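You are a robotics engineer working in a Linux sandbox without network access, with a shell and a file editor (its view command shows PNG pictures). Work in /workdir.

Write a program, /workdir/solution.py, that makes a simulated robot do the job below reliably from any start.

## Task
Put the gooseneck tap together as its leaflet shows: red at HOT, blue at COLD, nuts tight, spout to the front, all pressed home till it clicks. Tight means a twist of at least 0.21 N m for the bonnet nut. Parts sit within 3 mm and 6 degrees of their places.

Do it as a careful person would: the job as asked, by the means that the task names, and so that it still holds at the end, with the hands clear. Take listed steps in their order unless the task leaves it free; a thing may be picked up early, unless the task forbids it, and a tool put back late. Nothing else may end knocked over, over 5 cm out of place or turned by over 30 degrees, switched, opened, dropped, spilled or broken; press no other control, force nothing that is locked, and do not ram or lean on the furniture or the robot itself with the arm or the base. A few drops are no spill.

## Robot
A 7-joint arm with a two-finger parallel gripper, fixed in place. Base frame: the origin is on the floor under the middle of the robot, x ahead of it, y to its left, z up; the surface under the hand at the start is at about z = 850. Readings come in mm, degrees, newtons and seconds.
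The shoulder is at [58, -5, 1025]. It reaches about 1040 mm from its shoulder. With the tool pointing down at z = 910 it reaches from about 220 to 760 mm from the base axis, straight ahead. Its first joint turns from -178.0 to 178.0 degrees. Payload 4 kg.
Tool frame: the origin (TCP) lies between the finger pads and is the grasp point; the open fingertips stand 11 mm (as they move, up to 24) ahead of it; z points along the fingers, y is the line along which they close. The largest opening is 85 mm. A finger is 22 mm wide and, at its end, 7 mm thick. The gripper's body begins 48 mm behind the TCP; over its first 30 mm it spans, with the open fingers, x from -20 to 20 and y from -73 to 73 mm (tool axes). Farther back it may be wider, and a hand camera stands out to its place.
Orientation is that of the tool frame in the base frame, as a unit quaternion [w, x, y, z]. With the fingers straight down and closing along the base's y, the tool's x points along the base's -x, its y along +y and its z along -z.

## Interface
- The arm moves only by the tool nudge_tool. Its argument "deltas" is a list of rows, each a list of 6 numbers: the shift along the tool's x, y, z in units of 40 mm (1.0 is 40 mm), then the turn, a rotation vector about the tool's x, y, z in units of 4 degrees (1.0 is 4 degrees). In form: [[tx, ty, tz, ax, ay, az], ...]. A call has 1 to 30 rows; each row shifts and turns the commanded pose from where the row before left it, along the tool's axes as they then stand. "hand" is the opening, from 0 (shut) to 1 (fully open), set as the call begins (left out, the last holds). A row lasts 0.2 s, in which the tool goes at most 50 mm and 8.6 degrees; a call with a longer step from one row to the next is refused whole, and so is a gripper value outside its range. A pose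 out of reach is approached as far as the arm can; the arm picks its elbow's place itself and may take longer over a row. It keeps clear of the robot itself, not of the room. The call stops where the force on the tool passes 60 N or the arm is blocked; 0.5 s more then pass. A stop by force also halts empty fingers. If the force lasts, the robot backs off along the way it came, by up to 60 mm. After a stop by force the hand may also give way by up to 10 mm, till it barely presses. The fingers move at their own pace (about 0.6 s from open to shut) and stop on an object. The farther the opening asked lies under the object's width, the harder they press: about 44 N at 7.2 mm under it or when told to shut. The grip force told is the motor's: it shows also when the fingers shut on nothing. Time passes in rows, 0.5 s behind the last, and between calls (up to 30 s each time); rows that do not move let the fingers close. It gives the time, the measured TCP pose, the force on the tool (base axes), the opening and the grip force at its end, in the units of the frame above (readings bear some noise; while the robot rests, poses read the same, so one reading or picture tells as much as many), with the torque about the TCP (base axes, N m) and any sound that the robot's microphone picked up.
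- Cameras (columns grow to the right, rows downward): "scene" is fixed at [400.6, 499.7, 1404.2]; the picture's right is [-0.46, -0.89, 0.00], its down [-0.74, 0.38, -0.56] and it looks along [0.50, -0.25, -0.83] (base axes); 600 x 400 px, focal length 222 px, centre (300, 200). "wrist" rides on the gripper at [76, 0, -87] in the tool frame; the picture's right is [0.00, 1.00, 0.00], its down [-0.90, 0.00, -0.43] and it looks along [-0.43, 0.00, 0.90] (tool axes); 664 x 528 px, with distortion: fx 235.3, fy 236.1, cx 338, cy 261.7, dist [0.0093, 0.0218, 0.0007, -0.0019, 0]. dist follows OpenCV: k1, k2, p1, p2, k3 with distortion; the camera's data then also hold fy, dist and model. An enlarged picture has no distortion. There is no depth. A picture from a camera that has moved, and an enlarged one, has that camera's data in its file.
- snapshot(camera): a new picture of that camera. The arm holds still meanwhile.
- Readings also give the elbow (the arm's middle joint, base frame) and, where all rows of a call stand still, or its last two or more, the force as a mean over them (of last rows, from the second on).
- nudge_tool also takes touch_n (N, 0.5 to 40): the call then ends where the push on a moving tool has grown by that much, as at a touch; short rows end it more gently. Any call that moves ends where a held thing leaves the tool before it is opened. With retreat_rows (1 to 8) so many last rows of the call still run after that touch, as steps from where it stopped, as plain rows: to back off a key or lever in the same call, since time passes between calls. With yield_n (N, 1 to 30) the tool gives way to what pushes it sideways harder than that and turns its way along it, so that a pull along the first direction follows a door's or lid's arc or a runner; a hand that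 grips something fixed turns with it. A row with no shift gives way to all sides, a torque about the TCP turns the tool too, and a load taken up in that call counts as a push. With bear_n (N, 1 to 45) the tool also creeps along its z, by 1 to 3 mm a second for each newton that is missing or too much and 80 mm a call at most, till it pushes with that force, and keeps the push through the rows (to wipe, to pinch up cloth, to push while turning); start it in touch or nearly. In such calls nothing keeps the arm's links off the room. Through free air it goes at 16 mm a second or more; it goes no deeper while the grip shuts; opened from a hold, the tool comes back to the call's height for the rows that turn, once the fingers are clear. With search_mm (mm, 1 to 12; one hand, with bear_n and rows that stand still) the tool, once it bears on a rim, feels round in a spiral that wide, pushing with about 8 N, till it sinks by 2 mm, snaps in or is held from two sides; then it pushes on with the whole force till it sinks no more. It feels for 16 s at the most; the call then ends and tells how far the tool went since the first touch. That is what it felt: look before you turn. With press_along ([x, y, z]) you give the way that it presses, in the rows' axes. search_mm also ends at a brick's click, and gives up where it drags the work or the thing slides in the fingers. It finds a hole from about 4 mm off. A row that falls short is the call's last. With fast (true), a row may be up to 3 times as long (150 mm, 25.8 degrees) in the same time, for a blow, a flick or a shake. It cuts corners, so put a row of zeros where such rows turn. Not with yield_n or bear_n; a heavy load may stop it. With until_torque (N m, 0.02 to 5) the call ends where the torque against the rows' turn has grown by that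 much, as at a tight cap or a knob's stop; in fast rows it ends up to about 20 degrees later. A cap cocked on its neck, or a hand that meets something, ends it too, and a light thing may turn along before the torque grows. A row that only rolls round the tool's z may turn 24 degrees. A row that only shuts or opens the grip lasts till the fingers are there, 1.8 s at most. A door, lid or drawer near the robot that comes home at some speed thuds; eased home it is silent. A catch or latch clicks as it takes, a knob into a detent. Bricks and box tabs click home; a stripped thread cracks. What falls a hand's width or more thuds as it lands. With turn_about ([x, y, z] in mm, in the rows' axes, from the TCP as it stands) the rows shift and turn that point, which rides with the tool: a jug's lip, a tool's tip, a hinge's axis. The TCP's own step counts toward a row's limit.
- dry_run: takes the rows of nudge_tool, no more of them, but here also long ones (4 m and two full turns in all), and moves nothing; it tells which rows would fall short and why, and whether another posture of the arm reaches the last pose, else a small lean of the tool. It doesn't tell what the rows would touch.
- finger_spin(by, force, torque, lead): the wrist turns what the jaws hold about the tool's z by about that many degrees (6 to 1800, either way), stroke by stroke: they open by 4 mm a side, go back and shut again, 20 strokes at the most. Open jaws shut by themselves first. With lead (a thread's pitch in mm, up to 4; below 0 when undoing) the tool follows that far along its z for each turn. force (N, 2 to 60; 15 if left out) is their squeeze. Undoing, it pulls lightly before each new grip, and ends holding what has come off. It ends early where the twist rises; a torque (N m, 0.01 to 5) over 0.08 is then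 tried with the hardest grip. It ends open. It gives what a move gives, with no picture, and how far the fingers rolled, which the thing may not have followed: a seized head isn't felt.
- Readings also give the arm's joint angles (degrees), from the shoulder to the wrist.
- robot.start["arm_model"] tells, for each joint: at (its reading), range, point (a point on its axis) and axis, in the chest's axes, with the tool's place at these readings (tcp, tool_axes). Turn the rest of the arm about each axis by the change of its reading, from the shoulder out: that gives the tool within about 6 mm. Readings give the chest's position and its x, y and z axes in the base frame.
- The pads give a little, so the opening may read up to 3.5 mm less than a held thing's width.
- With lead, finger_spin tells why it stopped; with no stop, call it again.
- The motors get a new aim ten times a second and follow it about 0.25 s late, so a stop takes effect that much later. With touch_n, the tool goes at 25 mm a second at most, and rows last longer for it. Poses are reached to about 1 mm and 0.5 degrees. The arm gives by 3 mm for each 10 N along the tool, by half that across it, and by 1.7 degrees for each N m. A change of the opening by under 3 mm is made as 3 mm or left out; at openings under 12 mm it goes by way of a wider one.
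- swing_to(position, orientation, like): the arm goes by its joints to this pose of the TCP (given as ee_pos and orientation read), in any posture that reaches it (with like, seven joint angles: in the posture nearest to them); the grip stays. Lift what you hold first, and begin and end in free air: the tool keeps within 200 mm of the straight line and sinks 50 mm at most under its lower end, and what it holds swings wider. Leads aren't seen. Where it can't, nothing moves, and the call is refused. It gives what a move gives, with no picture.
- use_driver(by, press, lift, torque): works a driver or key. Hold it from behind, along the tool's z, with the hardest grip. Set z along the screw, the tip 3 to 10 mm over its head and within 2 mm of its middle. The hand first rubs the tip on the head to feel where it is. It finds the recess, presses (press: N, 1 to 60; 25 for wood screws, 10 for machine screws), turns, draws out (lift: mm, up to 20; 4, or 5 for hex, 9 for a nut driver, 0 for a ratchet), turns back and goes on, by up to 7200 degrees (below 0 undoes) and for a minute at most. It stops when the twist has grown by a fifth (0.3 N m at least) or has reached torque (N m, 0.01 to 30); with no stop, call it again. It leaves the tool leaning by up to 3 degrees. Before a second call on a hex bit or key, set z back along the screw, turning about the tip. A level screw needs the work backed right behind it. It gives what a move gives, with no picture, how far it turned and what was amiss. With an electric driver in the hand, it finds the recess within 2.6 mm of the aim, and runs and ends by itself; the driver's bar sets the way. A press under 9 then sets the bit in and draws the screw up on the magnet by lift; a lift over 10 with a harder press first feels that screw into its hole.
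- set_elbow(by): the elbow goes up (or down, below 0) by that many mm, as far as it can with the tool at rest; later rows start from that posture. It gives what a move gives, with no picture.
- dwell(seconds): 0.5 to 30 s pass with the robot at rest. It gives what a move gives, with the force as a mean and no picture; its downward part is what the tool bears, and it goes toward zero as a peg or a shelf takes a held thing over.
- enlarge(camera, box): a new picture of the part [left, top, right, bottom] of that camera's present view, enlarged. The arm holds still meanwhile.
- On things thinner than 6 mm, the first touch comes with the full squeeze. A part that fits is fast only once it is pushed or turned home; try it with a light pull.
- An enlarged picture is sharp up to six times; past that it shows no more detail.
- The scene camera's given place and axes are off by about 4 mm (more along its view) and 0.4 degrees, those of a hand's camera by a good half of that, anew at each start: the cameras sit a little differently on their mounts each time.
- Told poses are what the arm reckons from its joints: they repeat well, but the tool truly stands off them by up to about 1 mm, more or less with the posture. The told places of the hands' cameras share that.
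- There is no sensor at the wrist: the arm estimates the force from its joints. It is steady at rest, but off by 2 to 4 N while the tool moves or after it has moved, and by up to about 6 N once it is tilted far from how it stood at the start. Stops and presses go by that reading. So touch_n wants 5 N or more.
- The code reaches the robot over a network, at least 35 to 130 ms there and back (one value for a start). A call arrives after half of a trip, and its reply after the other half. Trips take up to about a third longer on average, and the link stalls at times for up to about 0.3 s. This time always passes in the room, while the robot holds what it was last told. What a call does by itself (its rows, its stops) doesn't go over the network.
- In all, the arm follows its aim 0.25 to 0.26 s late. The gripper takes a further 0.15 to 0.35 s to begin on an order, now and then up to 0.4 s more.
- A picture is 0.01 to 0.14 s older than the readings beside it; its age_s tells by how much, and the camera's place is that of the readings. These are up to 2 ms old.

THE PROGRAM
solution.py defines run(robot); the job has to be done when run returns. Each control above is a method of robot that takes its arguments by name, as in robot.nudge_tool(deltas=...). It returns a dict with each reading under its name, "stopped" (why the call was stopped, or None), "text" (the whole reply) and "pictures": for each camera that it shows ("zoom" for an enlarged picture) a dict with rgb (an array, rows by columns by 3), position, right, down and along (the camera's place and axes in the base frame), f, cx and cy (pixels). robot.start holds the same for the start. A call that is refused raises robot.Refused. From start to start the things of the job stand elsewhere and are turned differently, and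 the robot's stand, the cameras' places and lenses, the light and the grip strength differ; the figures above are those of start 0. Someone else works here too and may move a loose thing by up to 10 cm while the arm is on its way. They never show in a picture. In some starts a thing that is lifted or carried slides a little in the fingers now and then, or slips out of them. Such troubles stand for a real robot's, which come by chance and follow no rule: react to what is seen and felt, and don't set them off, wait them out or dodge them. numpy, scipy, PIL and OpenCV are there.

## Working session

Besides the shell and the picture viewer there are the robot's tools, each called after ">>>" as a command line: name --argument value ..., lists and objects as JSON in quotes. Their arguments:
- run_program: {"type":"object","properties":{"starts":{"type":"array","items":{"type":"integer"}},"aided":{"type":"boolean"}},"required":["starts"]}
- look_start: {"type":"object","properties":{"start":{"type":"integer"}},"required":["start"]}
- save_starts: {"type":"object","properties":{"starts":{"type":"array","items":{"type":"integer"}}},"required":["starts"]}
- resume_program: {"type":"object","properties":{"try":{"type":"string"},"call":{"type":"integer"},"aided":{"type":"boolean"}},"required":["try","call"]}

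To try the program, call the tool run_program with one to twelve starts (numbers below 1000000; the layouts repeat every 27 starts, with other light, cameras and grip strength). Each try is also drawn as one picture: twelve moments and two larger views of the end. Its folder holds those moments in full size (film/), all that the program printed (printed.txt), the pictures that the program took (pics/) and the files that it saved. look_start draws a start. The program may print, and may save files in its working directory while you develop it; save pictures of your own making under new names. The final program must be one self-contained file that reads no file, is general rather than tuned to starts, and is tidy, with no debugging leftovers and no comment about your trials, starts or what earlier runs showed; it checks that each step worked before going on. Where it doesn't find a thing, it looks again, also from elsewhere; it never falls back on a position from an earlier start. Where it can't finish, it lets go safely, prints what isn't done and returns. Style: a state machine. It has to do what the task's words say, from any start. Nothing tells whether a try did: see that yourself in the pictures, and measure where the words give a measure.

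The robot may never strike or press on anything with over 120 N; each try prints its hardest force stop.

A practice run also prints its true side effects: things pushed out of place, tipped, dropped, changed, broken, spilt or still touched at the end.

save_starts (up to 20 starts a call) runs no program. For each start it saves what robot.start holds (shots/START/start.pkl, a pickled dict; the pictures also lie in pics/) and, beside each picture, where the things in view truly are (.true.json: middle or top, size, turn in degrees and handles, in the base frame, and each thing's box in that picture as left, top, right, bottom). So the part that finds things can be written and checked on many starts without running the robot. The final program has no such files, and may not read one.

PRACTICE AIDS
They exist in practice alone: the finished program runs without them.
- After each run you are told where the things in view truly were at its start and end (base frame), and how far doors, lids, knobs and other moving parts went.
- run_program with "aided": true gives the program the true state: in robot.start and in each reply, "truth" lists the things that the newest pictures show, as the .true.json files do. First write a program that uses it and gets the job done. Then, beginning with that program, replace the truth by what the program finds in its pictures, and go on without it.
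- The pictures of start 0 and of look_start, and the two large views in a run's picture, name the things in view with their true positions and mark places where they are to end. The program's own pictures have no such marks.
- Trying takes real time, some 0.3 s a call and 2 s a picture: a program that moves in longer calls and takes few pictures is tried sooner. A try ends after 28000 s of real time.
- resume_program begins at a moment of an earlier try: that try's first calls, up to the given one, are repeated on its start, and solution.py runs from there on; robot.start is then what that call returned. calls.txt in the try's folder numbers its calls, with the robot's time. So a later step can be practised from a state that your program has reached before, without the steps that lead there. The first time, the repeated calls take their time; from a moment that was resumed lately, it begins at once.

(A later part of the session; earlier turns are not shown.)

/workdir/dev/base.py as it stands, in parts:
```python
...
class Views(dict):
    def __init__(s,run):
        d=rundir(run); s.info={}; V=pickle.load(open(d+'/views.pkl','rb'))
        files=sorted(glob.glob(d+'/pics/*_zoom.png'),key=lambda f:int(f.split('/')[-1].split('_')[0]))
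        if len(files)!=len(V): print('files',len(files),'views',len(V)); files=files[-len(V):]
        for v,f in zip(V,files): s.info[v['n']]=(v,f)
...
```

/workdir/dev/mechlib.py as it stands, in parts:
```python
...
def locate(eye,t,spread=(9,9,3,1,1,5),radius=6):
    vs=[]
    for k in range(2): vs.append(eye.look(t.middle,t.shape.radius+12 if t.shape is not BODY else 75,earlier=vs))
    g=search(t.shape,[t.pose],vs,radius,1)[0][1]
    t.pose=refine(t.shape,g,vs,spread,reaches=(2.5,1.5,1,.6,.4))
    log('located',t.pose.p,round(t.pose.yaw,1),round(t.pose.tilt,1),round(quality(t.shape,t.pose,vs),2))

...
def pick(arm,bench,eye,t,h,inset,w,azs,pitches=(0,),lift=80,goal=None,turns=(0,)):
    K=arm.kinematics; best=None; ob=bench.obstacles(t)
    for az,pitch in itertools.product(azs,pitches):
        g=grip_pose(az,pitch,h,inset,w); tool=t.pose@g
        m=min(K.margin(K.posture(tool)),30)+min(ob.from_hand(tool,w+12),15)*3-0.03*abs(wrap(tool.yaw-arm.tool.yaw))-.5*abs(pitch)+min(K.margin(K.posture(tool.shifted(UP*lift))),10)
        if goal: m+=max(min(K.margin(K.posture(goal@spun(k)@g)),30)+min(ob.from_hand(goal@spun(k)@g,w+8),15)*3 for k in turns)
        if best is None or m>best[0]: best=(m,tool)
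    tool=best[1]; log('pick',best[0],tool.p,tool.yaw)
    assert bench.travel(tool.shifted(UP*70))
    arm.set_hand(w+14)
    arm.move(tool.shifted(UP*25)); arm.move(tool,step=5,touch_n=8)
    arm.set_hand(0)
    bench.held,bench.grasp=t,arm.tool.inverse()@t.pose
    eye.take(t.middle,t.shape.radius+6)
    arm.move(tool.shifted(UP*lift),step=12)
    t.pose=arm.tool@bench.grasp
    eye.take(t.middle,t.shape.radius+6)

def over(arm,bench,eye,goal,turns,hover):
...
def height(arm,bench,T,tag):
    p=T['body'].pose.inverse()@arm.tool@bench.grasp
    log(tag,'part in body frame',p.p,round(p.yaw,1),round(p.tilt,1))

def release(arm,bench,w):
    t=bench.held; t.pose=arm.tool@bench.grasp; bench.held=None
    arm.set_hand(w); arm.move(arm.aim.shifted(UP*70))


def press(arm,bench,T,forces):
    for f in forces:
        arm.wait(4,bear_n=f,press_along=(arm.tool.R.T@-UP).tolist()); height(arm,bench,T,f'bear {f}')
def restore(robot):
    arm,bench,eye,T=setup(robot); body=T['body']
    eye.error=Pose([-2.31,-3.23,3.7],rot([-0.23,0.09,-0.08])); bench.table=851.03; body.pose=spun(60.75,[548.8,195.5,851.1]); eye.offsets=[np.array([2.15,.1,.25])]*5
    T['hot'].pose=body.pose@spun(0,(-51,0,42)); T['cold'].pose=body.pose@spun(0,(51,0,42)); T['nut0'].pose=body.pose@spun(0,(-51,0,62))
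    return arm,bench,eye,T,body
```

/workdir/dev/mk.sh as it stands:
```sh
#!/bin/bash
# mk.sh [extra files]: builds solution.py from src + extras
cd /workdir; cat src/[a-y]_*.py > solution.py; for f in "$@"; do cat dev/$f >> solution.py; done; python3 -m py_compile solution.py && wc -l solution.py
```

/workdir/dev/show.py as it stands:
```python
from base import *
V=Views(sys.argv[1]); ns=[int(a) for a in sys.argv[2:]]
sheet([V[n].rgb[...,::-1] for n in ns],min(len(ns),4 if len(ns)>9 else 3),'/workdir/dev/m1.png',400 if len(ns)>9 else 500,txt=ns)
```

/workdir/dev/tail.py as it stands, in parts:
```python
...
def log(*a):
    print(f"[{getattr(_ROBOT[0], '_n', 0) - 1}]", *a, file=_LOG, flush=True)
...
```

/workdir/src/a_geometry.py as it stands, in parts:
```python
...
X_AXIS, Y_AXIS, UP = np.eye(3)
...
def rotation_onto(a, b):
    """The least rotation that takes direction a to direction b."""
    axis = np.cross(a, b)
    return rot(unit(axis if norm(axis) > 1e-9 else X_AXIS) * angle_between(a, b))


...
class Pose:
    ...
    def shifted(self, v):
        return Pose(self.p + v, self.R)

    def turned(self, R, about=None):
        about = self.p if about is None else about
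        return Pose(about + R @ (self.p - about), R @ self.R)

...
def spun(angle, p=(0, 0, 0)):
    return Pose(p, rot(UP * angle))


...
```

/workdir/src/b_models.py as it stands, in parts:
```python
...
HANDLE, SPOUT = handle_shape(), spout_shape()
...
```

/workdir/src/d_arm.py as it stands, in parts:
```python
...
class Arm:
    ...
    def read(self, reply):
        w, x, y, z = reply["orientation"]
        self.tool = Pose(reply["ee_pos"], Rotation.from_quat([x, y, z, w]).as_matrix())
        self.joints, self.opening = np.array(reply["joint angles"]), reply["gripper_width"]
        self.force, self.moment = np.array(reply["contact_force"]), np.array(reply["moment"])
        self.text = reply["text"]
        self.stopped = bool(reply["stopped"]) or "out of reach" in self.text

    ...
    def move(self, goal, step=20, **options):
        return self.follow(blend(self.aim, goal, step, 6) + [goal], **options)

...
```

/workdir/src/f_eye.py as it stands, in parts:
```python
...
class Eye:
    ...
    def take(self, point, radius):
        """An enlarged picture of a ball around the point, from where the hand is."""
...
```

View /workdir/dev/m1.png

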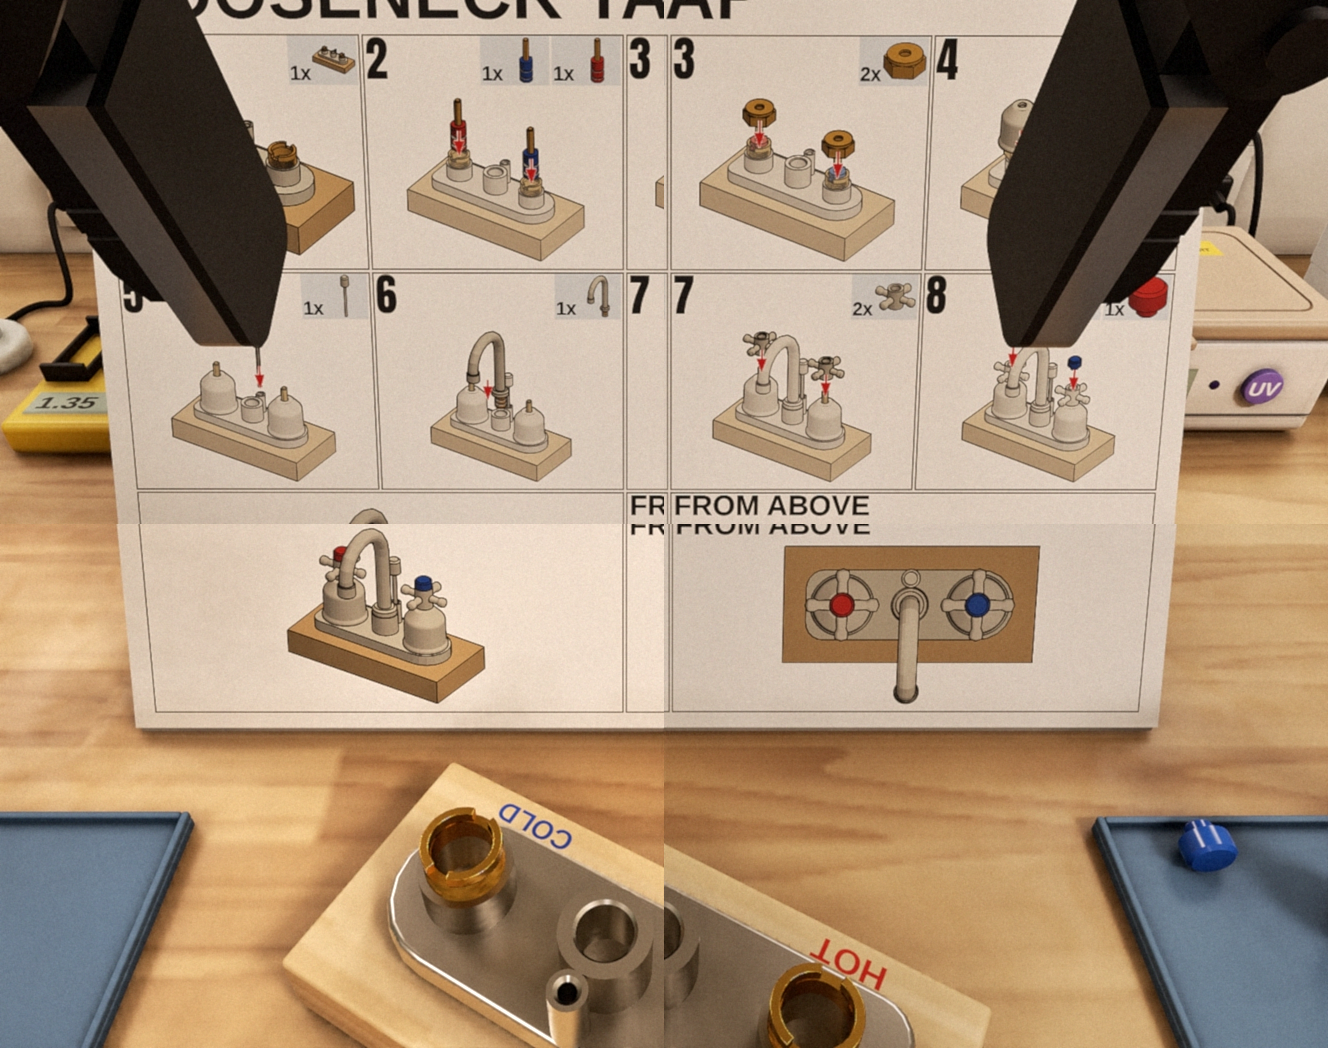

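```bash
cd /workdir/dev; cat > mech3.py <<'E'

def run(robot):
  try:
    arm,bench,eye,T,body=restore(robot); body.pose=spun(60.3,[548.9,195.7,851.2])
    T['nut1'].pose=body.pose@spun(0,(51,0,62)); T['bell0'].pose=body.pose@spun(0,(-51,0,42)); T['bell1'].pose=body.pose@spun(0,(51,0,42)); T['rod'].pose=body.pose@spun(0,(0,20.5,42))
    t=T['spout']; t.pose=spun(0,(576,-58,856)); locate(eye,t,(9,9,1,3,3,9))
    goal=body.pose@spun(0,(0,0,42))
    pick(arm,bench,eye,t,90,12,14,(90,270),(0,),lift=60,goal=goal)
    tool=over(arm,bench,eye,goal.shifted(body.pose.R@(0,-6,0)),(0,),95)
    arm.move(tool.shifted(UP*27)); height(arm,bench,T,'above'); eye.take(body.pose@(0,0,70),40)
    tool=tool.shifted(body.pose.R@(0,6,0)); arm.move(tool.shifted(UP*26)); height(arm,bench,T,'above')
    arm.move(tool.shifted(-UP*10),step=3,touch_n=6); height(arm,bench,T,'touch')
    press(arm,bench,T,(10,15,20,25,30,35,45,1))
    release(arm,bench,30); t.pose=goal
    for name,side in (('handle0',-1),('handle1',1)):
        t=T[name]; locate(eye,t,(9,9,3,6,6,5))
        goal=body.pose@spun(0,(side*51,0,88))
        pick(arm,bench,eye,t,12,9,32,range(45,360,90),(0,),lift=60,goal=goal,turns=range(0,360,90))
        tool=over(arm,bench,eye,goal,range(0,360,90),45)
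        arm.move(tool.shifted(UP*20)); height(arm,bench,T,'above')
        arm.move(tool.shifted(-UP*10),step=3,touch_n=6); height(arm,bench,T,'touch')
        press(arm,bench,T,(10,15,20,25,30,35,45,1))
        release(arm,bench,44)
    locate(eye,body,(5,5,.3,.1,.1,3),3)
  except Exception:
    log(traceback.format_exc()); print(traceback.format_exc())
E
./mk.sh tail.py mechlib.py mech3.py; tail -1 ../runs/009_start0/calls.txt
```

```text
977 solution.py
194 506.7 s enlarge
```

>>> resume_program --try "009_start0" --call 194

```text
start 0: the program ran to its end; ended at 638 s after 86 calls; force stops 0; side effects: faucet tray b tipped; charger was pushed out of place; picture: runs/010_start0/film.png
truly, at the start (base frame, mm): tap body middle [548.0, 195.0, 885.0], turned 61.0 degrees; hot cartridge middle [414.0, 434.0, 886.0], turned 151.0 degrees; bell cover middle [568.0, 507.0, 877.0], turned 155.0 degrees; cold cartridge middle [398.0, 247.0, 881.0], turned 138.0 degrees; bell cover middle [543.0, 592.0, 877.0], turned 67.0 degrees; drain pull rod middle [461.0, 560.0, 894.0], turned -90.0 degrees; bonnet nut middle [500.0, 415.0, 862.0], turned -90.0 degrees; cross handle middle [449.0, -11.0, 867.0], turned -143.0 degrees; bonnet nut middle [500.0, 485.0, 862.0], turned -90.0 degrees; cross handle middle [363.0, -128.0, 863.0], turned -21.0 degrees; cold button middle [608.0, -10.0, 864.0], turned 90.0 degrees; gooseneck spout middle [576.0, -91.0, 924.0], turned 0.0 degrees; tap trim tray middle [498.0, -107.0, 863.0], turned -90.0 degrees; gooseneck tap leaflet middle [765.0, 190.0, 983.0], turned -90.0 degrees
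truly, at the end (base frame, mm): tap body middle [533.0, 200.0, 885.0], turned 51.0 degrees; bell cover middle [502.0, 160.0, 914.0], turned 132.0 degrees; hot button middle [713.0, 330.0, 867.0], turned 157.0 degrees; cross handle middle [444.0, -166.0, 862.0], turned -71.0 degrees; cold button middle [728.0, 326.0, 876.0], turned 171.0 degrees; gooseneck spout middle [583.0, 361.0, 936.0], turned 80.0 degrees; tap trim tray middle [592.0, 262.0, 950.0], turned -5.0 degrees; gooseneck tap leaflet middle [820.0, 285.0, 983.0], turned -97.0 degrees; tap parts tray middle [500.0, 490.0, 864.0], turned -90.0 degrees
truly, parts that move: saturday lid of the weekly pill box turns from 0 (shut) to 120 (open) degrees: -0 at the start, -0 to -0 on the way, -0 at the end; friday lid of the weekly pill box turns from 0 (shut) to 120 (open) degrees: -0 at the start, -0 to -0 on the way, -0 at the end; thursday lid of the weekly pill box turns from 0 (shut) to 120 (open) degrees: -0 at the start, -0 to -0 on the way, -0 at the end; battery tester button slides from 0 (shut) to 3 (open) mm: -0 at the start, -0 to -0 on the way, -0 at the end
```

```bash
cd /workdir/runs/010_start0; grep -vE "nudge_ .deltas: [0-9]+\} .*s +$|set_el" log.txt | sed -E 's/, press_along: \[[^]]*\]//; s/q=\[[^]]*\]//' | cut -c1-250
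```

```text
[2]     picture [576. -90. 926.] 92.19371205777148 from [ 562.  -13. 1128.]
[4]     picture [576. -90. 926.] 92.19371205777148 from [ 646. -113. 1127.]
[4] located [576.32 -55.48 855.93] -0.2 2.1 0.64
[4] pick 137.23707297521426 [577.13 -59.14 958.34] -90.21429534376259
[6]     nudge_ {deltas: 2, hand: 0.33} p=[ 577.1  -58.7 1028. ] yaw=-90 tilt=2.4 F=[ 1.2 -1.5  1.9] M=[ 0.05  0.2  -0.01] w=29.3/0.1  0.9s  
[8]     nudge_ {deltas: 7, touch_n: 8} p=[577.1 -58.7 958.2] yaw=-90 tilt=2.4 F=[-0.2  0.3  1.7] M=[ 0.04 -0.05 -0.07] w=29.3/0.0  1.3s  
[9]     nudge_ {deltas: 2, hand: 0.0} p=[577.1 -59.1 957.7] yaw=-90 tilt=2.1 F=[ 0.8 -0.3  2.3] M=[ 0.07  0.   -0.13] w=14.9/43.9  1.7s  
[10]     picture [577. -90. 924.] 86.19371205777148 from [ 575.   15. 1043.]
[12]     picture [577. -90. 985.] 86.19371205777148 from [ 576.   15. 1103.]
[12] over 66.79931840645862 [554.08 192.72 995.04] -29.638743863654412
[14]     picture [ 581.  178. 1057.] 86.19371205777148 from [ 486.  229. 1173.]
[15] above part in body frame [  3.7  -15.27  96.97] -0.8 2.6
[16]     picture [549. 196. 921.] 40 from [ 488.  228. 1129.]
[17] above part in body frame [ 5.23 -4.64 73.91] -0.3 1.8
[18]     nudge_ {deltas: 16, touch_n: 6} p=[ 554.7  194.  1014. ] yaw=-30 tilt=1.6 F=[ 6.2 -4.8  4.4] M=[-0.12  0.26  0.02] w=14.9/43.7  6.1s stopped in row 7: the force on the tool changed by as much a 
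[18] touch part in body frame [ 4.15 -6.18 61.  ] -0.7 1.5
[19]     nudge_ {deltas: 4, bear_n: 10} p=[ 554.8  194.2 1014.1] yaw=-30 tilt=1.6 F=[ 5.2 -4.5  4.6] M=[-0.13  0.27  0.01] w=14.9/44.6  4.0s  
[19] bear 10 part in body frame [ 4.37 -6.17 61.1 ] -0.6 1.5
[20]     nudge_ {deltas: 4, bear_n: 15} p=[ 555.   194.3 1014.1] yaw=-30 tilt=1.6 F=[ 6.1 -5.5  9.2] M=[-0.12  0.38  0.05] w=14.9/43.7  3.4s  
[20] bear 15 part in body frame [ 4.56 -6.29 61.1 ] -0.6 1.5
[21]     nudge_ {deltas: 4, bear_n: 20} p=[ 555.4  194.6 1014. ] yaw=-30 tilt=1.9 F=[ 5.9 -5.9 13.6] M=[-0.1   0.44  0.06] w=14.9/43.7  3.5s  
[21] bear 20 part in body frame [ 5.46 -6.59 61.01] -0.6 1.8
[22]     nudge_ {deltas: 4, bear_n: 25} p=[ 555.9  194.5 1013.8] yaw=-30 tilt=2.1 F=[ 5.9 -5.4 19.3] M=[0.02 0.54 0.07] w=14.9/43.7  3.8s  
[22] bear 25 part in body frame [ 6.02 -6.96 60.82] -0.5 2.0
[23]     nudge_ {deltas: 4, bear_n: 30} p=[ 556.4  194.3 1013.7] yaw=-30 tilt=2.3 F=[ 6.3 -6.5 23.9] M=[0.05 0.57 0.06] w=14.9/43.7  3.7s  
[23] bear 30 part in body frame [ 6.54 -7.59 60.74] -0.6 2.3
[24]     nudge_ {deltas: 4, bear_n: 35} p=[ 556.9  194.2 1013.5] yaw=-30 tilt=2.5 F=[ 6.2 -7.9 29.9] M=[0.1  0.63 0.06] w=14.9/43.8  3.7s  
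[24] bear 35 part in body frame [ 6.95 -8.22 60.55] -0.6 2.4
[25]     nudge_ {deltas: 4, bear_n: 45} p=[ 556.9  194.2 1013.3] yaw=-30 tilt=2.7 F=[ 3.9 -9.4 38.9] M=[0.16 0.75 0.08] w=14.9/44.3  3.7s  
[25] bear 45 part in body frame [ 7.39 -8.32 60.37] -0.6 2.7
[26]     nudge_ {deltas: 4, bear_n: 1} p=[ 554.3  195.2 1016.2] yaw=-30 tilt=1.4 F=[ 5.1 -4.2  1.3] M=[-0.06 -0.05 -0.05] w=14.9/43.9  4.3s  
[26] bear 1 part in body frame [ 4.69 -4.89 63.19] -0.6 1.4
[27]     nudge_ {deltas: 2, hand: 0.35} p=[ 555.7  193.2 1018.9] yaw=-30 tilt=1.6 F=[ 0.1 -0.9  0.7] M=[ 0.23 -0.05  0.01] w=29.5/0.1  5.5s  
[30]     picture [449. -11. 867.] 39.71299334247385 from [ 434.   61. 1069.]
[33]     picture [449. -11. 867.] 39.71299334247385 from [ 410.  -78. 1069.]
[33] located [452.47  -4.92 854.75] -143.4 3.2 0.03
[33] pick 119.60514988996188 [451.01  -5.22 881.28] 81.65171095706313
[36]     nudge_ {deltas: 2, hand: 0.54} p=[450.7  -5.6 950.6] yaw=82 tilt=2.9 F=[0.7 0.1 3.1] M=[ 0.2  -0.01  0.04] w=46.3/0.0  0.9s  
[38]     nudge_ {deltas: 6, touch_n: 8} p=[451.   -5.4 880.7] yaw=82 tilt=3.2 F=[ 1.5  1.  -1.3] M=[-0.19  0.26  0.04] w=46.8/0.0  1.1s  
[39]     nudge_ {deltas: 2, hand: 0.0} p=[451.   -5.4 880.7] yaw=82 tilt=3.2 F=[ 1.5  1.  -1.3] M=[-0.21  0.27  0.04] w=0.0/31.7  0.9s  
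[40]     picture [452.  -5. 867.] 33.71299334247385 from [438. -83. 962.]
[42]     picture [452.  -5. 927.] 33.71299334247385 from [ 438.  -82. 1022.]
[42] over 25.59231256258691 [523.82 151.43 965.2 ] -164.65397651181445
[44]     picture [523. 152. 997.] 33.71299334247385 from [ 597.  174. 1093.]
[45] above part in body frame [-49.86  -0.26 109.8 ] -89.7 0.2
[46]     nudge_ {deltas: 12, touch_n: 6} p=[524.5 152.1 984.1] yaw=-165 tilt=0.3 F=[ 1.7 -0.2  3.3] M=[ 0.03 -0.01 -0.01] w=0.0/32.7  5.0s stopped in row 4: the force on the tool changed by as much a 
[46] touch part in body frame [-50.08  -0.36 106.9 ] -90.2 0.2
[47]     nudge_ {deltas: 4, bear_n: 10} p=[524.8 152.4 982.6] yaw=-165 tilt=0.5 F=[1.5 0.8 8.4] M=[ 0.15 -0.03  0.08] w=0.0/32.3  6.0s  
[47] bear 10 part in body frame [-49.57  -0.52 105.4 ] -90.1 0.4
[48]     nudge_ {deltas: 4, bear_n: 15} p=[524.1 152.9 978.1] yaw=-165 tilt=0.5 F=[ 0.7  1.7 11.8] M=[-0.07  0.19  0.02] w=0.0/34.1  6.0s  
[48] bear 15 part in body frame [-49.48   0.34 100.9 ] -90.1 0.4
[49]     nudge_ {deltas: 4, bear_n: 20} p=[525.1 152.6 977.4] yaw=-165 tilt=0.6 F=[-0.5  1.  19.2] M=[-0.14  0.22  0.  ] w=0.0/34.1  4.9s  
[49] bear 20 part in body frame [-49.17  -0.69 100.2 ] -90.1 0.5
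[50]     nudge_ {deltas: 4, bear_n: 25} p=[525.2 152.5 977.2] yaw=-165 tilt=0.3 F=[ 0.6  1.  24.9] M=[-0.11  0.39  0.06] w=0.0/33.8  5.0s  
[50] bear 25 part in body frame [-49.32  -0.78 100.  ] -90.1 0.3
[51]     nudge_ {deltas: 4, bear_n: 30} p=[525.3 152.5 977.1] yaw=-165 tilt=0.5 F=[-0.6  0.5 30.1] M=[-0.13  0.47  0.06] w=0.0/34.0  4.9s  
[51] bear 30 part in body frame [-49.23  -0.9   99.9 ] -90.1 0.4
[52]     nudge_ {deltas: 4, bear_n: 35} p=[525.4 152.5 977. ] yaw=-165 tilt=0.5 F=[-1.5 -0.1 35. ] M=[-0.14  0.55  0.06] w=0.0/34.1  4.9s  
[52] bear 35 part in body frame [-49.19  -0.99  99.8 ] -89.9 0.4
[53]     nudge_ {deltas: 4, bear_n: 45} p=[525.9 152.2 976.6] yaw=-165 tilt=0.6 F=[-2.5 -1.5 44.9] M=[-0.15  0.71  0.11] w=0.0/33.8  4.6s  
[53] bear 45 part in body frame [-49.13  -1.58  99.4 ] -89.9 0.5
[54]     nudge_ {deltas: 4, bear_n: 1} p=[525.2 152.1 976.9] yaw=-165 tilt=0.3 F=[3.9 1.1 3.3] M=[0.07 0.08 0.13] w=0.0/33.8  5.1s  
[54] bear 1 part in body frame [-49.74  -0.96  99.7 ] -90.1 0.2
[55]     nudge_ {deltas: 2, hand: 0.52} p=[525.5 148.8 977.8] yaw=-165 tilt=0.4 F=[ 3.6 -2.8  4.7] M=[-0.18  0.02 -0.13] w=44.4/0.0  5.9s  
[58]     picture [ 363. -128.  862.] 39.71299334247385 from [ 435. -100. 1065.]
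[60]     picture [ 363. -128.  862.] 39.71299334247385 from [ 423. -227. 1045.]
[60] located [ 362.78 -133.01  850.29] -19.3 3.9 0.21
[60] pick 112.58105185623623 [ 361.6  -134.36  876.8 ] -154.26590311566838
[62]     nudge_ {deltas: 2, hand: 0.54} p=[ 362.3 -134.7  946.8] yaw=-154 tilt=3.7 F=[1.7 1.1 1.1] M=[-0.03  0.05 -0.01] w=46.8/0.1  0.9s  
[64]     nudge_ {deltas: 6, touch_n: 8} p=[ 362.2 -134.8  877.1] yaw=-154 tilt=3.7 F=[-1.2  1.2  1.4] M=[-0.16 -0.26  0.05] w=46.8/0.0  1.1s  
[65]     nudge_ {deltas: 2, hand: 0.0} p=[ 362.2 -134.8  877.1] yaw=-154 tilt=3.9 F=[-1.3  1.2  1.4] M=[-0.16 -0.25  0.06] w=0.0/35.6  1.0s  
[66]     picture [ 362. -134.  862.] 33.71299334247385 from [ 427. -104.  964.]
[68]     picture [ 361. -133.  923.] 33.71299334247385 from [ 426. -103. 1024.]
[68] over 26.65778485420695 [573.64 239.47 966.06] -254.59730475969948
[70]     picture [574. 240. 997.] 33.71299334247385 from [ 596.  166. 1094.]
[71] above part in body frame [ 51.59   0.42 109.14] -180.2 0.1
[72]     nudge_ {deltas: 12, touch_n: 6} p=[573.8 247.6 993. ] yaw=-254 tilt=1.1 F=[-1.5  4.7  9.3] M=[ 0.18 -0.06 -0.2 ] w=0.0/35.3  4.3s stopped in row 3: the force on the tool changed by as much a 
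[72] touch part in body frame [ 58.58   3.67 114.96] -179.9 1.0
[73]     nudge_ {deltas: 4, bear_n: 10} p=[573.9 247.5 993.1] yaw=-254 tilt=1.2 F=[-1.7  4.6  9.8] M=[ 0.15 -0.07 -0.21] w=0.0/35.3  4.0s  
[73] bear 10 part in body frame [ 58.6    3.58 115.06] -179.9 1.1
[74]     nudge_ {deltas: 4, bear_n: 15} p=[574.1 246.4 992.1] yaw=-254 tilt=1.2 F=[ 0.1  3.8 13.4] M=[ 0.02  0.1  -0.19] w=0.0/35.3  4.0s  
[74] bear 15 part in body frame [ 57.74   2.81 114.06] -179.9 1.2
[75]     nudge_ {deltas: 4, bear_n: 20} p=[574.4 242.8 986.7] yaw=-255 tilt=1.0 F=[-0.9 -1.5 13.6] M=[-0.23  0.25  0.13] w=0.0/35.1  4.1s  
[75] bear 20 part in body frame [ 54.58   0.68 108.65] -180.0 0.9
[76]     nudge_ {deltas: 4, bear_n: 25} p=[577.4 244.2 981.1] yaw=-255 tilt=1.8 F=[ 1.9 -0.2 22.1] M=[ 0.2  -0.1   0.04] w=0.0/35.4  4.6s  
[76] bear 25 part in body frame [ 57.64  -1.45 103.07] -180.1 1.8
[77]     nudge_ {deltas: 4, bear_n: 30} p=[577.3 244.2 981.1] yaw=-255 tilt=2.0 F=[ 1.1 -1.6 30.6] M=[ 0.19 -0.02  0.07] w=0.0/35.2  4.3s  
[77] bear 30 part in body frame [ 57.63  -1.42 103.08] -180.1 2.0
[78]     nudge_ {deltas: 4, bear_n: 35} p=[577.2 244.2 981.1] yaw=-255 tilt=2.2 F=[ 0.1 -2.  34.8] M=[0.14 0.01 0.07] w=0.0/35.3  4.2s  
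[78] bear 35 part in body frame [ 57.63  -1.39 103.08] -180.1 2.1
[79]     nudge_ {deltas: 4, bear_n: 45} p=[577.1 244.1 981. ] yaw=-255 tilt=2.4 F=[-2.3 -3.1 44.4] M=[0.1  0.1  0.04] w=0.0/35.7  4.1s  
[79] bear 45 part in body frame [ 57.59  -1.42 102.99] -180.2 2.4
[80]     nudge_ {deltas: 4, bear_n: 1} p=[577.6 244.5 982. ] yaw=-254 tilt=1.4 F=[6.8 2.  5. ] M=[ 0.49 -0.12  0.12] w=0.0/34.9  4.3s  
[80] bear 1 part in body frame [ 57.85  -1.34 103.96] -179.9 1.4
[81]     nudge_ {deltas: 2, hand: 0.52} p=[577.  250.5 983.3] yaw=-254 tilt=1.6 F=[1.  6.3 1.9] M=[ 0.26 -0.12 -0.04] w=45.1/0.1  6.8s  
[84]     picture [549. 196. 886.] 75 from [ 480.  168. 1089.]
[86]     picture [549. 196. 886.] 75 from [ 646.  196. 1140.]
[86] located [549.58 193.9  851.18] 60.6 0.0 -0.0
```

```bash
cd /workdir/dev; python3 show.py 010 2 4 10 12 14 16; grep -E '^\[(11|13)\]' ../runs/010_start0/log.txt | cut -c1-250
```

```text
files 19 views 18
[11]     nudge_ {deltas: 7} p=[ 577.2  -59.2 1018.5] yaw=-90 tilt=2.1 F=[ 0.7 -1.  -4. ] M=[ 0.34 -0.29 -0.09] w=14.9/43.9 q=[-16  32 -14  70   6  80  92] 3.6s  
[13]     nudge_ {deltas: 11} p=[ 553.1  193.4 1089.8] yaw=-30 tilt=0.3 F=[-1.5  0.3 -4.4] M=[ 0.37 -0.21  0.05] w=14.9/43.8 q=[  7  34 -30  56  16  94 119] 8.3s  
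```

View /workdir/dev/m1.png

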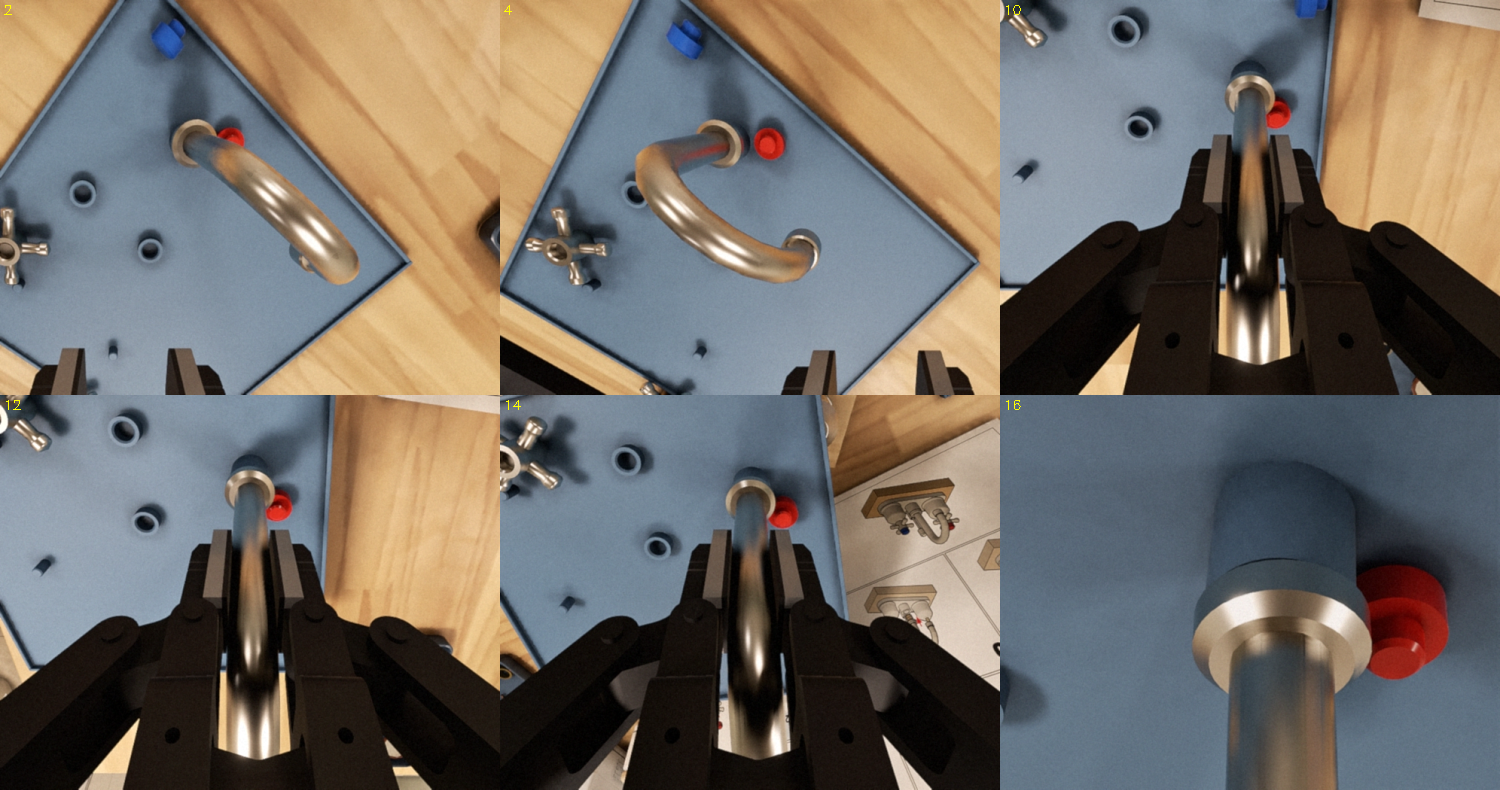

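```bash
cd /workdir/dev; python3 - <<'E'
s=open('mechlib.py').read()
s=s.replace("""    arm.move(tool.shifted(UP*lift),step=12)
""","""    if t.shape in (SPOUT,):
        tool=arm.aim.turned(rotation_onto(t.pose.axis,UP),t.pose@(0,0,11))
        for z in (2,10,18,30):
            arm.move(tool.shifted(UP*z),step=2); t.pose=arm.tool@bench.grasp; eye.take(t.pose@(0,0,12),35)
    arm.move(tool.shifted(UP*lift),step=12)
    assert arm.opening>3
""")
open('mechlib.py','w').write(s)
s=open('mech3.py').read()
s=s.replace("    arm.move(tool.shifted(UP*27));","    assert arm.force[2]>-3.5\n    arm.move(tool.shifted(UP*27));")
open('mech3.py','w').write(s)
s=open('base.py').read()
s=s.replace("if len(files)!=len(V): print('files',len(files),'views',len(V)); files=files[-len(V):]","files=files[-len(V):]")
open('base.py','w').write(s)
E
./mk.sh tail.py mechlib.py mech3.py; cat > lg.sh <<'E'
#!/bin/bash
d=$(ls -d /workdir/runs/$1* | tail -1)
grep -vE "nudge_ .deltas: [0-9]+\} .*s +$|set_el|^\[[0-9-]+\]     picture" $d/log.txt | sed -E 's/, press_along: \[[^]]*\]//; s/q=\[[^]]*\]//; s/: the force on the tool changed by as much a//' | cut -c1-250
E
chmod +x lg.sh
```

```text
983 solution.py
```

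>>> resume_program --try "009_start0" --call 194

```text
start 0: the program ran to its end; ended at 647 s after 94 calls; force stops 0; side effects: none; picture: runs/011_start0/film.png
truly, at the start (base frame, mm): tap body middle [548.0, 195.0, 885.0], turned 61.0 degrees; hot cartridge middle [414.0, 434.0, 886.0], turned 151.0 degrees; bell cover middle [568.0, 507.0, 877.0], turned 155.0 degrees; cold cartridge middle [398.0, 247.0, 881.0], turned 138.0 degrees; bell cover middle [543.0, 592.0, 877.0], turned 67.0 degrees; drain pull rod middle [461.0, 560.0, 894.0], turned -90.0 degrees; bonnet nut middle [500.0, 415.0, 862.0], turned -90.0 degrees; cross handle middle [449.0, -11.0, 867.0], turned -143.0 degrees; bonnet nut middle [500.0, 485.0, 862.0], turned -90.0 degrees; cross handle middle [363.0, -128.0, 863.0], turned -21.0 degrees; cold button middle [608.0, -10.0, 864.0], turned 90.0 degrees; gooseneck spout middle [576.0, -91.0, 924.0], turned 0.0 degrees; tap trim tray middle [498.0, -107.0, 863.0], turned -90.0 degrees; gooseneck tap leaflet middle [765.0, 190.0, 983.0], turned -90.0 degrees
truly, at the end (base frame, mm): tap body middle [548.0, 195.0, 885.0], turned 60.0 degrees; bell cover middle [523.0, 151.0, 914.0], turned 145.0 degrees; bell cover middle [573.0, 240.0, 914.0], turned 65.0 degrees; drain pull rod middle [531.0, 207.0, 931.0], turned -103.0 degrees; cross handle middle [523.0, 151.0, 952.0], turned -30.0 degrees; cross handle middle [574.0, 240.0, 952.0], turned -30.0 degrees; gooseneck spout middle [577.0, 179.0, 962.0], turned 60.0 degrees; gooseneck tap leaflet middle [765.0, 190.0, 983.0], turned -90.0 degrees; tap parts tray middle [500.0, 490.0, 864.0], turned -90.0 degrees; tap trim tray middle [498.0,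 -107.0, 863.0], turned -90.0 degrees
truly, parts that move: battery tester button slides from 0 (shut) to 3 (open) mm: -0 at the start, -0 to -0 on the way, -0 at the end
```

```bash
cd /workdir/dev; ./lg.sh 011; grep picture ../runs/011_start0/log.txt | cut -d' ' -f1 | tr '\n' ' '
```

```text
[4] located [576.32 -55.6  855.62] -0.3 2.0 0.63
[4] pick 137.24004740095614 [577.03 -59.17 958.04] -90.31324408404302
[6]     nudge_ {deltas: 2, hand: 0.33} p=[ 577.4  -58.4 1027.7] yaw=-90 tilt=2.2 F=[ 1.1 -1.1  1.9] M=[-0.02  0.16 -0.02] w=29.3/0.1  1.0s  
[8]     nudge_ {deltas: 6, touch_n: 8} p=[577.7 -58.9 957.8] yaw=-90 tilt=2.2 F=[0.8 0.7 0.9] M=[-0.01  0.18  0.16] w=29.3/0.1  1.2s  
[9]     nudge_ {deltas: 2, hand: 0.0} p=[577.6 -58.8 958. ] yaw=-90 tilt=2.2 F=[0.2 1.  1.5] M=[-0.1   0.16  0.18] w=14.9/43.6  1.9s  
[20] over 65.05840058825274 [554.07 193.41 995.64] -29.70058408376346
[23] above part in body frame [-0.09 -5.98 68.56] 0.2 0.1
[25] above part in body frame [-0.51 -0.01 68.06] 0.2 0.1
[26]     nudge_ {deltas: 14, touch_n: 6} p=[548.4 196.2 996.3] yaw=-30 tilt=0.1 F=[1.1 0.2 2.9] M=[0.04 0.44 0.05] w=14.9/43.8  4.6s stopped in row 12: the force on the tool changed by as much  
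[26] touch part in body frame [-0.72  0.16 42.66] 0.2 0.2
[27]     nudge_ {deltas: 4, bear_n: 10} p=[548.5 196.4 996.2] yaw=-30 tilt=0.1 F=[ 0.4 -0.4  8.9] M=[0.01 0.51 0.06] w=14.9/43.7  2.8s  
[27] bear 10 part in body frame [-0.24  0.03 42.56] 0.2 0.2
[28]     nudge_ {deltas: 4, bear_n: 15} p=[548.5 196.4 996.1] yaw=-30 tilt=0.1 F=[-0.5 -0.8 13.6] M=[-0.04  0.58  0.04] w=14.9/43.9  2.8s  
[28] bear 15 part in body frame [-0.24  0.03 42.46] 0.2 0.2
[29]     nudge_ {deltas: 4, bear_n: 20} p=[548.5 196.5 996. ] yaw=-30 tilt=0.1 F=[-1.3 -1.2 18.3] M=[-0.07  0.65  0.05] w=14.9/43.5  2.9s  
[29] bear 20 part in body frame [-0.3  -0.17 42.36] 0.0 0.3
[30]     nudge_ {deltas: 4, bear_n: 25} p=[548.3 196.  995. ] yaw=-30 tilt=0.1 F=[-3.6 -3.5 22.8] M=[-0.13  0.65  0.  ] w=14.9/43.7  2.8s  ['heard: snap']
[30] bear 25 part in body frame [-0.84 -0.24 41.36] 0.0 0.3
[31]     nudge_ {deltas: 4, bear_n: 30} p=[548.3 196.  995. ] yaw=-30 tilt=0.2 F=[-4.7 -4.3 29. ] M=[-0.18  0.73  0.  ] w=14.9/43.8  2.8s  
[31] bear 30 part in body frame [-0.78 -0.44 41.37] 0.0 0.4
[32]     nudge_ {deltas: 4, bear_n: 35} p=[548.3 196.  994.9] yaw=-30 tilt=0.4 F=[-5.6 -4.7 33.6] M=[-0.18  0.75 -0.03] w=14.9/43.9  2.8s  
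[32] bear 35 part in body frame [-0.53 -0.59 41.27] 0.2 0.5
[33]     nudge_ {deltas: 4, bear_n: 45} p=[548.5 195.9 991.7] yaw=-30 tilt=0.9 F=[-6.3 -5.4 39.1] M=[-0.24  0.51 -0.1 ] w=14.9/43.8  2.9s  
[33] bear 45 part in body frame [-0.45 -1.85 38.08] 0.2 1.1
[34]     nudge_ {deltas: 4, bear_n: 1} p=[548.6 195.8 991.7] yaw=-30 tilt=0.6 F=[ 0.3 -1.6 -0.6] M=[-0.08 -0.13 -0.07] w=14.9/44.5  2.9s  
[34] bear 1 part in body frame [-0.65 -1.4  38.07] 0.2 0.7
[35]     nudge_ {deltas: 2, hand: 0.35} p=[549.1 196.1 992.2] yaw=-30 tilt=0.3 F=[2.9 0.5 0.8] M=[0.05 0.55 0.1 ] w=30.0/0.1  2.3s  
[41] located [450.46  -9.89 855.39] -142.7 3.5 0.49
[41] pick 120.57544118132627 [449.47 -11.18 881.91] 82.22833371778003
[44]     nudge_ {deltas: 2, hand: 0.54} p=[449.9 -10.4 951.8] yaw=82 tilt=3.4 F=[0.6 0.1 1.2] M=[ 0.04  0.18 -0.08] w=46.1/0.0  0.9s  
[46]     nudge_ {deltas: 6, touch_n: 8} p=[449.1 -11.3 882. ] yaw=82 tilt=3.4 F=[0.6 0.1 1. ] M=[-0.16  0.14  0.12] w=46.1/0.1  1.1s  
[47]     nudge_ {deltas: 2, hand: 0.0} p=[449.2 -11.2 882.2] yaw=82 tilt=3.4 F=[0.7 0.4 1.4] M=[-0.14  0.06  0.1 ] w=34.8/43.2  1.8s  
[50] over 45.70442887953286 [523.74 151.16 966.08] -164.76186700250904
[53] above part in body frame [-50.93   0.14 108.23] -90.2 0.4
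[54]     nudge_ {deltas: 12, touch_n: 6} p=[524.1 151.3 970. ] yaw=-165 tilt=0.3 F=[1.9 0.7 2.7] M=[-0.01  0.23  0.06] w=34.8/43.7  3.8s stopped in row 9 
[54] touch part in body frame [-50.78  -0.07  91.93] -90.2 0.4
[55]     nudge_ {deltas: 4, bear_n: 10} p=[524.5 151.4 968.8] yaw=-165 tilt=0.3 F=[ 0.5 -0.1  8.2] M=[-0.01  0.27  0.01] w=34.8/43.5  2.7s  
[55] bear 10 part in body frame [-50.42  -0.38  90.73] -90.2 0.3
[56]     nudge_ {deltas: 4, bear_n: 15} p=[524.2 151.4 968.1] yaw=-165 tilt=0.2 F=[-0.5 -0.6 13.4] M=[-0.03  0.37  0.05] w=34.8/43.6  2.7s  
[56] bear 15 part in body frame [-50.61  -0.16  90.03] -90.2 0.3
[57]     nudge_ {deltas: 4, bear_n: 20} p=[524.2 151.1 967.1] yaw=-165 tilt=0.5 F=[-1.5 -2.  19.2] M=[0.13 0.54 0.02] w=34.8/43.9  2.9s  ['heard: snap']
[57] bear 20 part in body frame [-50.75  -0.21  89.03] -90.2 0.5
[58]     nudge_ {deltas: 4, bear_n: 25} p=[524.1 151.1 967. ] yaw=-165 tilt=0.5 F=[-3.1 -2.4 24.8] M=[0.09 0.5  0.03] w=34.8/43.5  3.1s  
[58] bear 25 part in body frame [-50.73  -0.21  88.93] -90.3 0.4
[59]     nudge_ {deltas: 4, bear_n: 30} p=[524.  151.1 966.9] yaw=-165 tilt=0.5 F=[-4.5 -2.6 29.6] M=[0.06 0.49 0.04] w=34.8/43.4  3.4s  
[59] bear 30 part in body frame [-50.76  -0.24  88.83] -90.2 0.4
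[60]     nudge_ {deltas: 4, bear_n: 35} p=[523.9 151.1 966.8] yaw=-165 tilt=0.6 F=[-6.2 -2.9 34.4] M=[-0.02  0.42  0.03] w=34.8/43.3  3.0s  
[60] bear 35 part in body frame [-50.79  -0.27  88.73] -90.2 0.4
[61]     nudge_ {deltas: 4, bear_n: 45} p=[523.8 151.4 963.4] yaw=-165 tilt=1.0 F=[-8.8 -3.7 40. ] M=[-0.11  0.25  0.17] w=34.8/43.6  3.0s  
[61] bear 45 part in body frame [-50.53  -0.27  85.33] -90.3 0.9
[62]     nudge_ {deltas: 4, bear_n: 1} p=[524.  151.4 963.1] yaw=-165 tilt=0.3 F=[-1.   0.8  0.9] M=[-0.01 -0.19  0.16] w=34.8/44.0  3.1s  
[62] bear 1 part in body frame [-50.63  -0.19  85.02] -90.2 0.2
[63]     nudge_ {deltas: 2, hand: 0.52} p=[524.4 150.6 964.7] yaw=-165 tilt=0.3 F=[ 2.3 -0.6  2. ] M=[0.01 0.24 0.09] w=44.4/0.0  2.3s  
[68] located [ 365.89 -127.6   851.11] -21.6 8.6 0.54
[68] pick 106.95687829060523 [ 362.12 -128.81  877.38] -246.82338136372073
[70]     nudge_ {deltas: 2, hand: 0.54} p=[ 362.9 -128.6  947.5] yaw=-247 tilt=8.8 F=[ 0.9  0.5 -0.1] M=[-0.08  0.12  0.  ] w=44.4/0.0  0.6s  
[72]     nudge_ {deltas: 6, touch_n: 8} p=[ 361.9 -128.6  877. ] yaw=-247 tilt=8.7 F=[0.  0.8 0.4] M=[-0.17 -0.04  0.13] w=44.4/0.0  1.4s  
[73]     nudge_ {deltas: 2, hand: 0.0} p=[ 362.  -128.7  878.8] yaw=-247 tilt=9.0 F=[1.  2.1 3.6] M=[-0.23  0.04 -0.19] w=34.8/43.8  2.3s  
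[76] over 50.63024853696682 [574.27 240.16 967.18] -254.7629786180001
[79] above part in body frame [ 51.26   0.06 106.72] -90.0 0.2
[80]     nudge_ {deltas: 11, touch_n: 6} p=[574.9 240.2 969.9] yaw=-255 tilt=0.6 F=[0.1 0.4 1.6] M=[-0.02 -0.09  0.  ] w=34.8/44.1  3.9s stopped in row 8 
[80] touch part in body frame [51.35 -0.61 90.72] -90.0 0.2
[81]     nudge_ {deltas: 4, bear_n: 10} p=[574.9 240.3 969.2] yaw=-255 tilt=0.9 F=[-1.9 -0.8  8.1] M=[ 0.   -0.12 -0.02] w=34.8/44.2  2.9s  
[81] bear 10 part in body frame [51.6  -0.64 90.02] -90.0 0.5
[82]     nudge_ {deltas: 4, bear_n: 15} p=[574.6 240.3 968.1] yaw=-255 tilt=1.1 F=[-3.1 -1.3 12.8] M=[-0.07 -0.14  0.01] w=34.8/43.9  2.9s  
[82] bear 15 part in body frame [51.49 -0.5  88.92] -90.0 0.7
[83]     nudge_ {deltas: 4, bear_n: 20} p=[574.1 240.3 967.2] yaw=-255 tilt=1.4 F=[-5.9 -2.9 19.2] M=[ 0.14 -0.28 -0.02] w=34.8/43.7  3.3s  ['heard: snap']
[83] bear 20 part in body frame [51.35 -0.14 88.02] -90.0 1.0
[84]     nudge_ {deltas: 4, bear_n: 25} p=[574.  240.2 967. ] yaw=-255 tilt=1.5 F=[-6.8 -3.4 25. ] M=[ 0.01 -0.03 -0.04] w=34.8/43.9  3.0s  
[84] bear 25 part in body frame [51.27 -0.11 87.82] -90.0 1.1
[85]     nudge_ {deltas: 4, bear_n: 30} p=[573.8 239.9 966.4] yaw=-255 tilt=1.5 F=[-8.  -4.3 28.8] M=[ 0.03  0.05 -0.01] w=34.8/43.6  3.1s  
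[85] bear 30 part in body frame [50.91 -0.08 87.22] -90.0 1.1
[86]     nudge_ {deltas: 4, bear_n: 35} p=[573.8 239.9 966.4] yaw=-255 tilt=1.5 F=[-8.8 -4.7 35.4] M=[-0.05  0.17 -0.03] w=34.8/43.5  3.1s  
[86] bear 35 part in body frame [50.91 -0.08 87.22] -90.0 1.1
[87]     nudge_ {deltas: 4, bear_n: 45} p=[574.  240.1 960.9] yaw=-255 tilt=1.7 F=[-9.8 -5.6 37.9] M=[-0.05 -0.1   0.09] w=34.8/44.1  3.0s  
[87] bear 45 part in body frame [51.23 -0.22 81.72] -90.0 1.2
[88]     nudge_ {deltas: 4, bear_n: 1} p=[574.  240.1 960.5] yaw=-255 tilt=1.4 F=[-2.5 -1.9  1.3] M=[ 0.18 -0.74  0.07] w=34.3/43.9  3.3s  
[88] bear 1 part in body frame [51.12 -0.15 81.32] -90.0 1.0
[89]     nudge_ {deltas: 2, hand: 0.52} p=[574.5 240.6 959.6] yaw=-255 tilt=0.4 F=[ 0.8 -0.2  0.4] M=[ 0.08 -0.05 -0.11] w=44.4/0.1  2.9s  
[94] located [549.29 195.56 851.27] 60.5 0.0 0.2
[2] [4] [10] [12] [14] [16] [18] [20] [22] [24] [38] [41] [48] [50] [52] [66] [68] [74] [76] [78] [92] [94] 
```

```bash
cd /workdir/dev; python3 show.py 011 12 14 16 18 22 24 48 52 66 74 92 94
```

```text
(no output)
```

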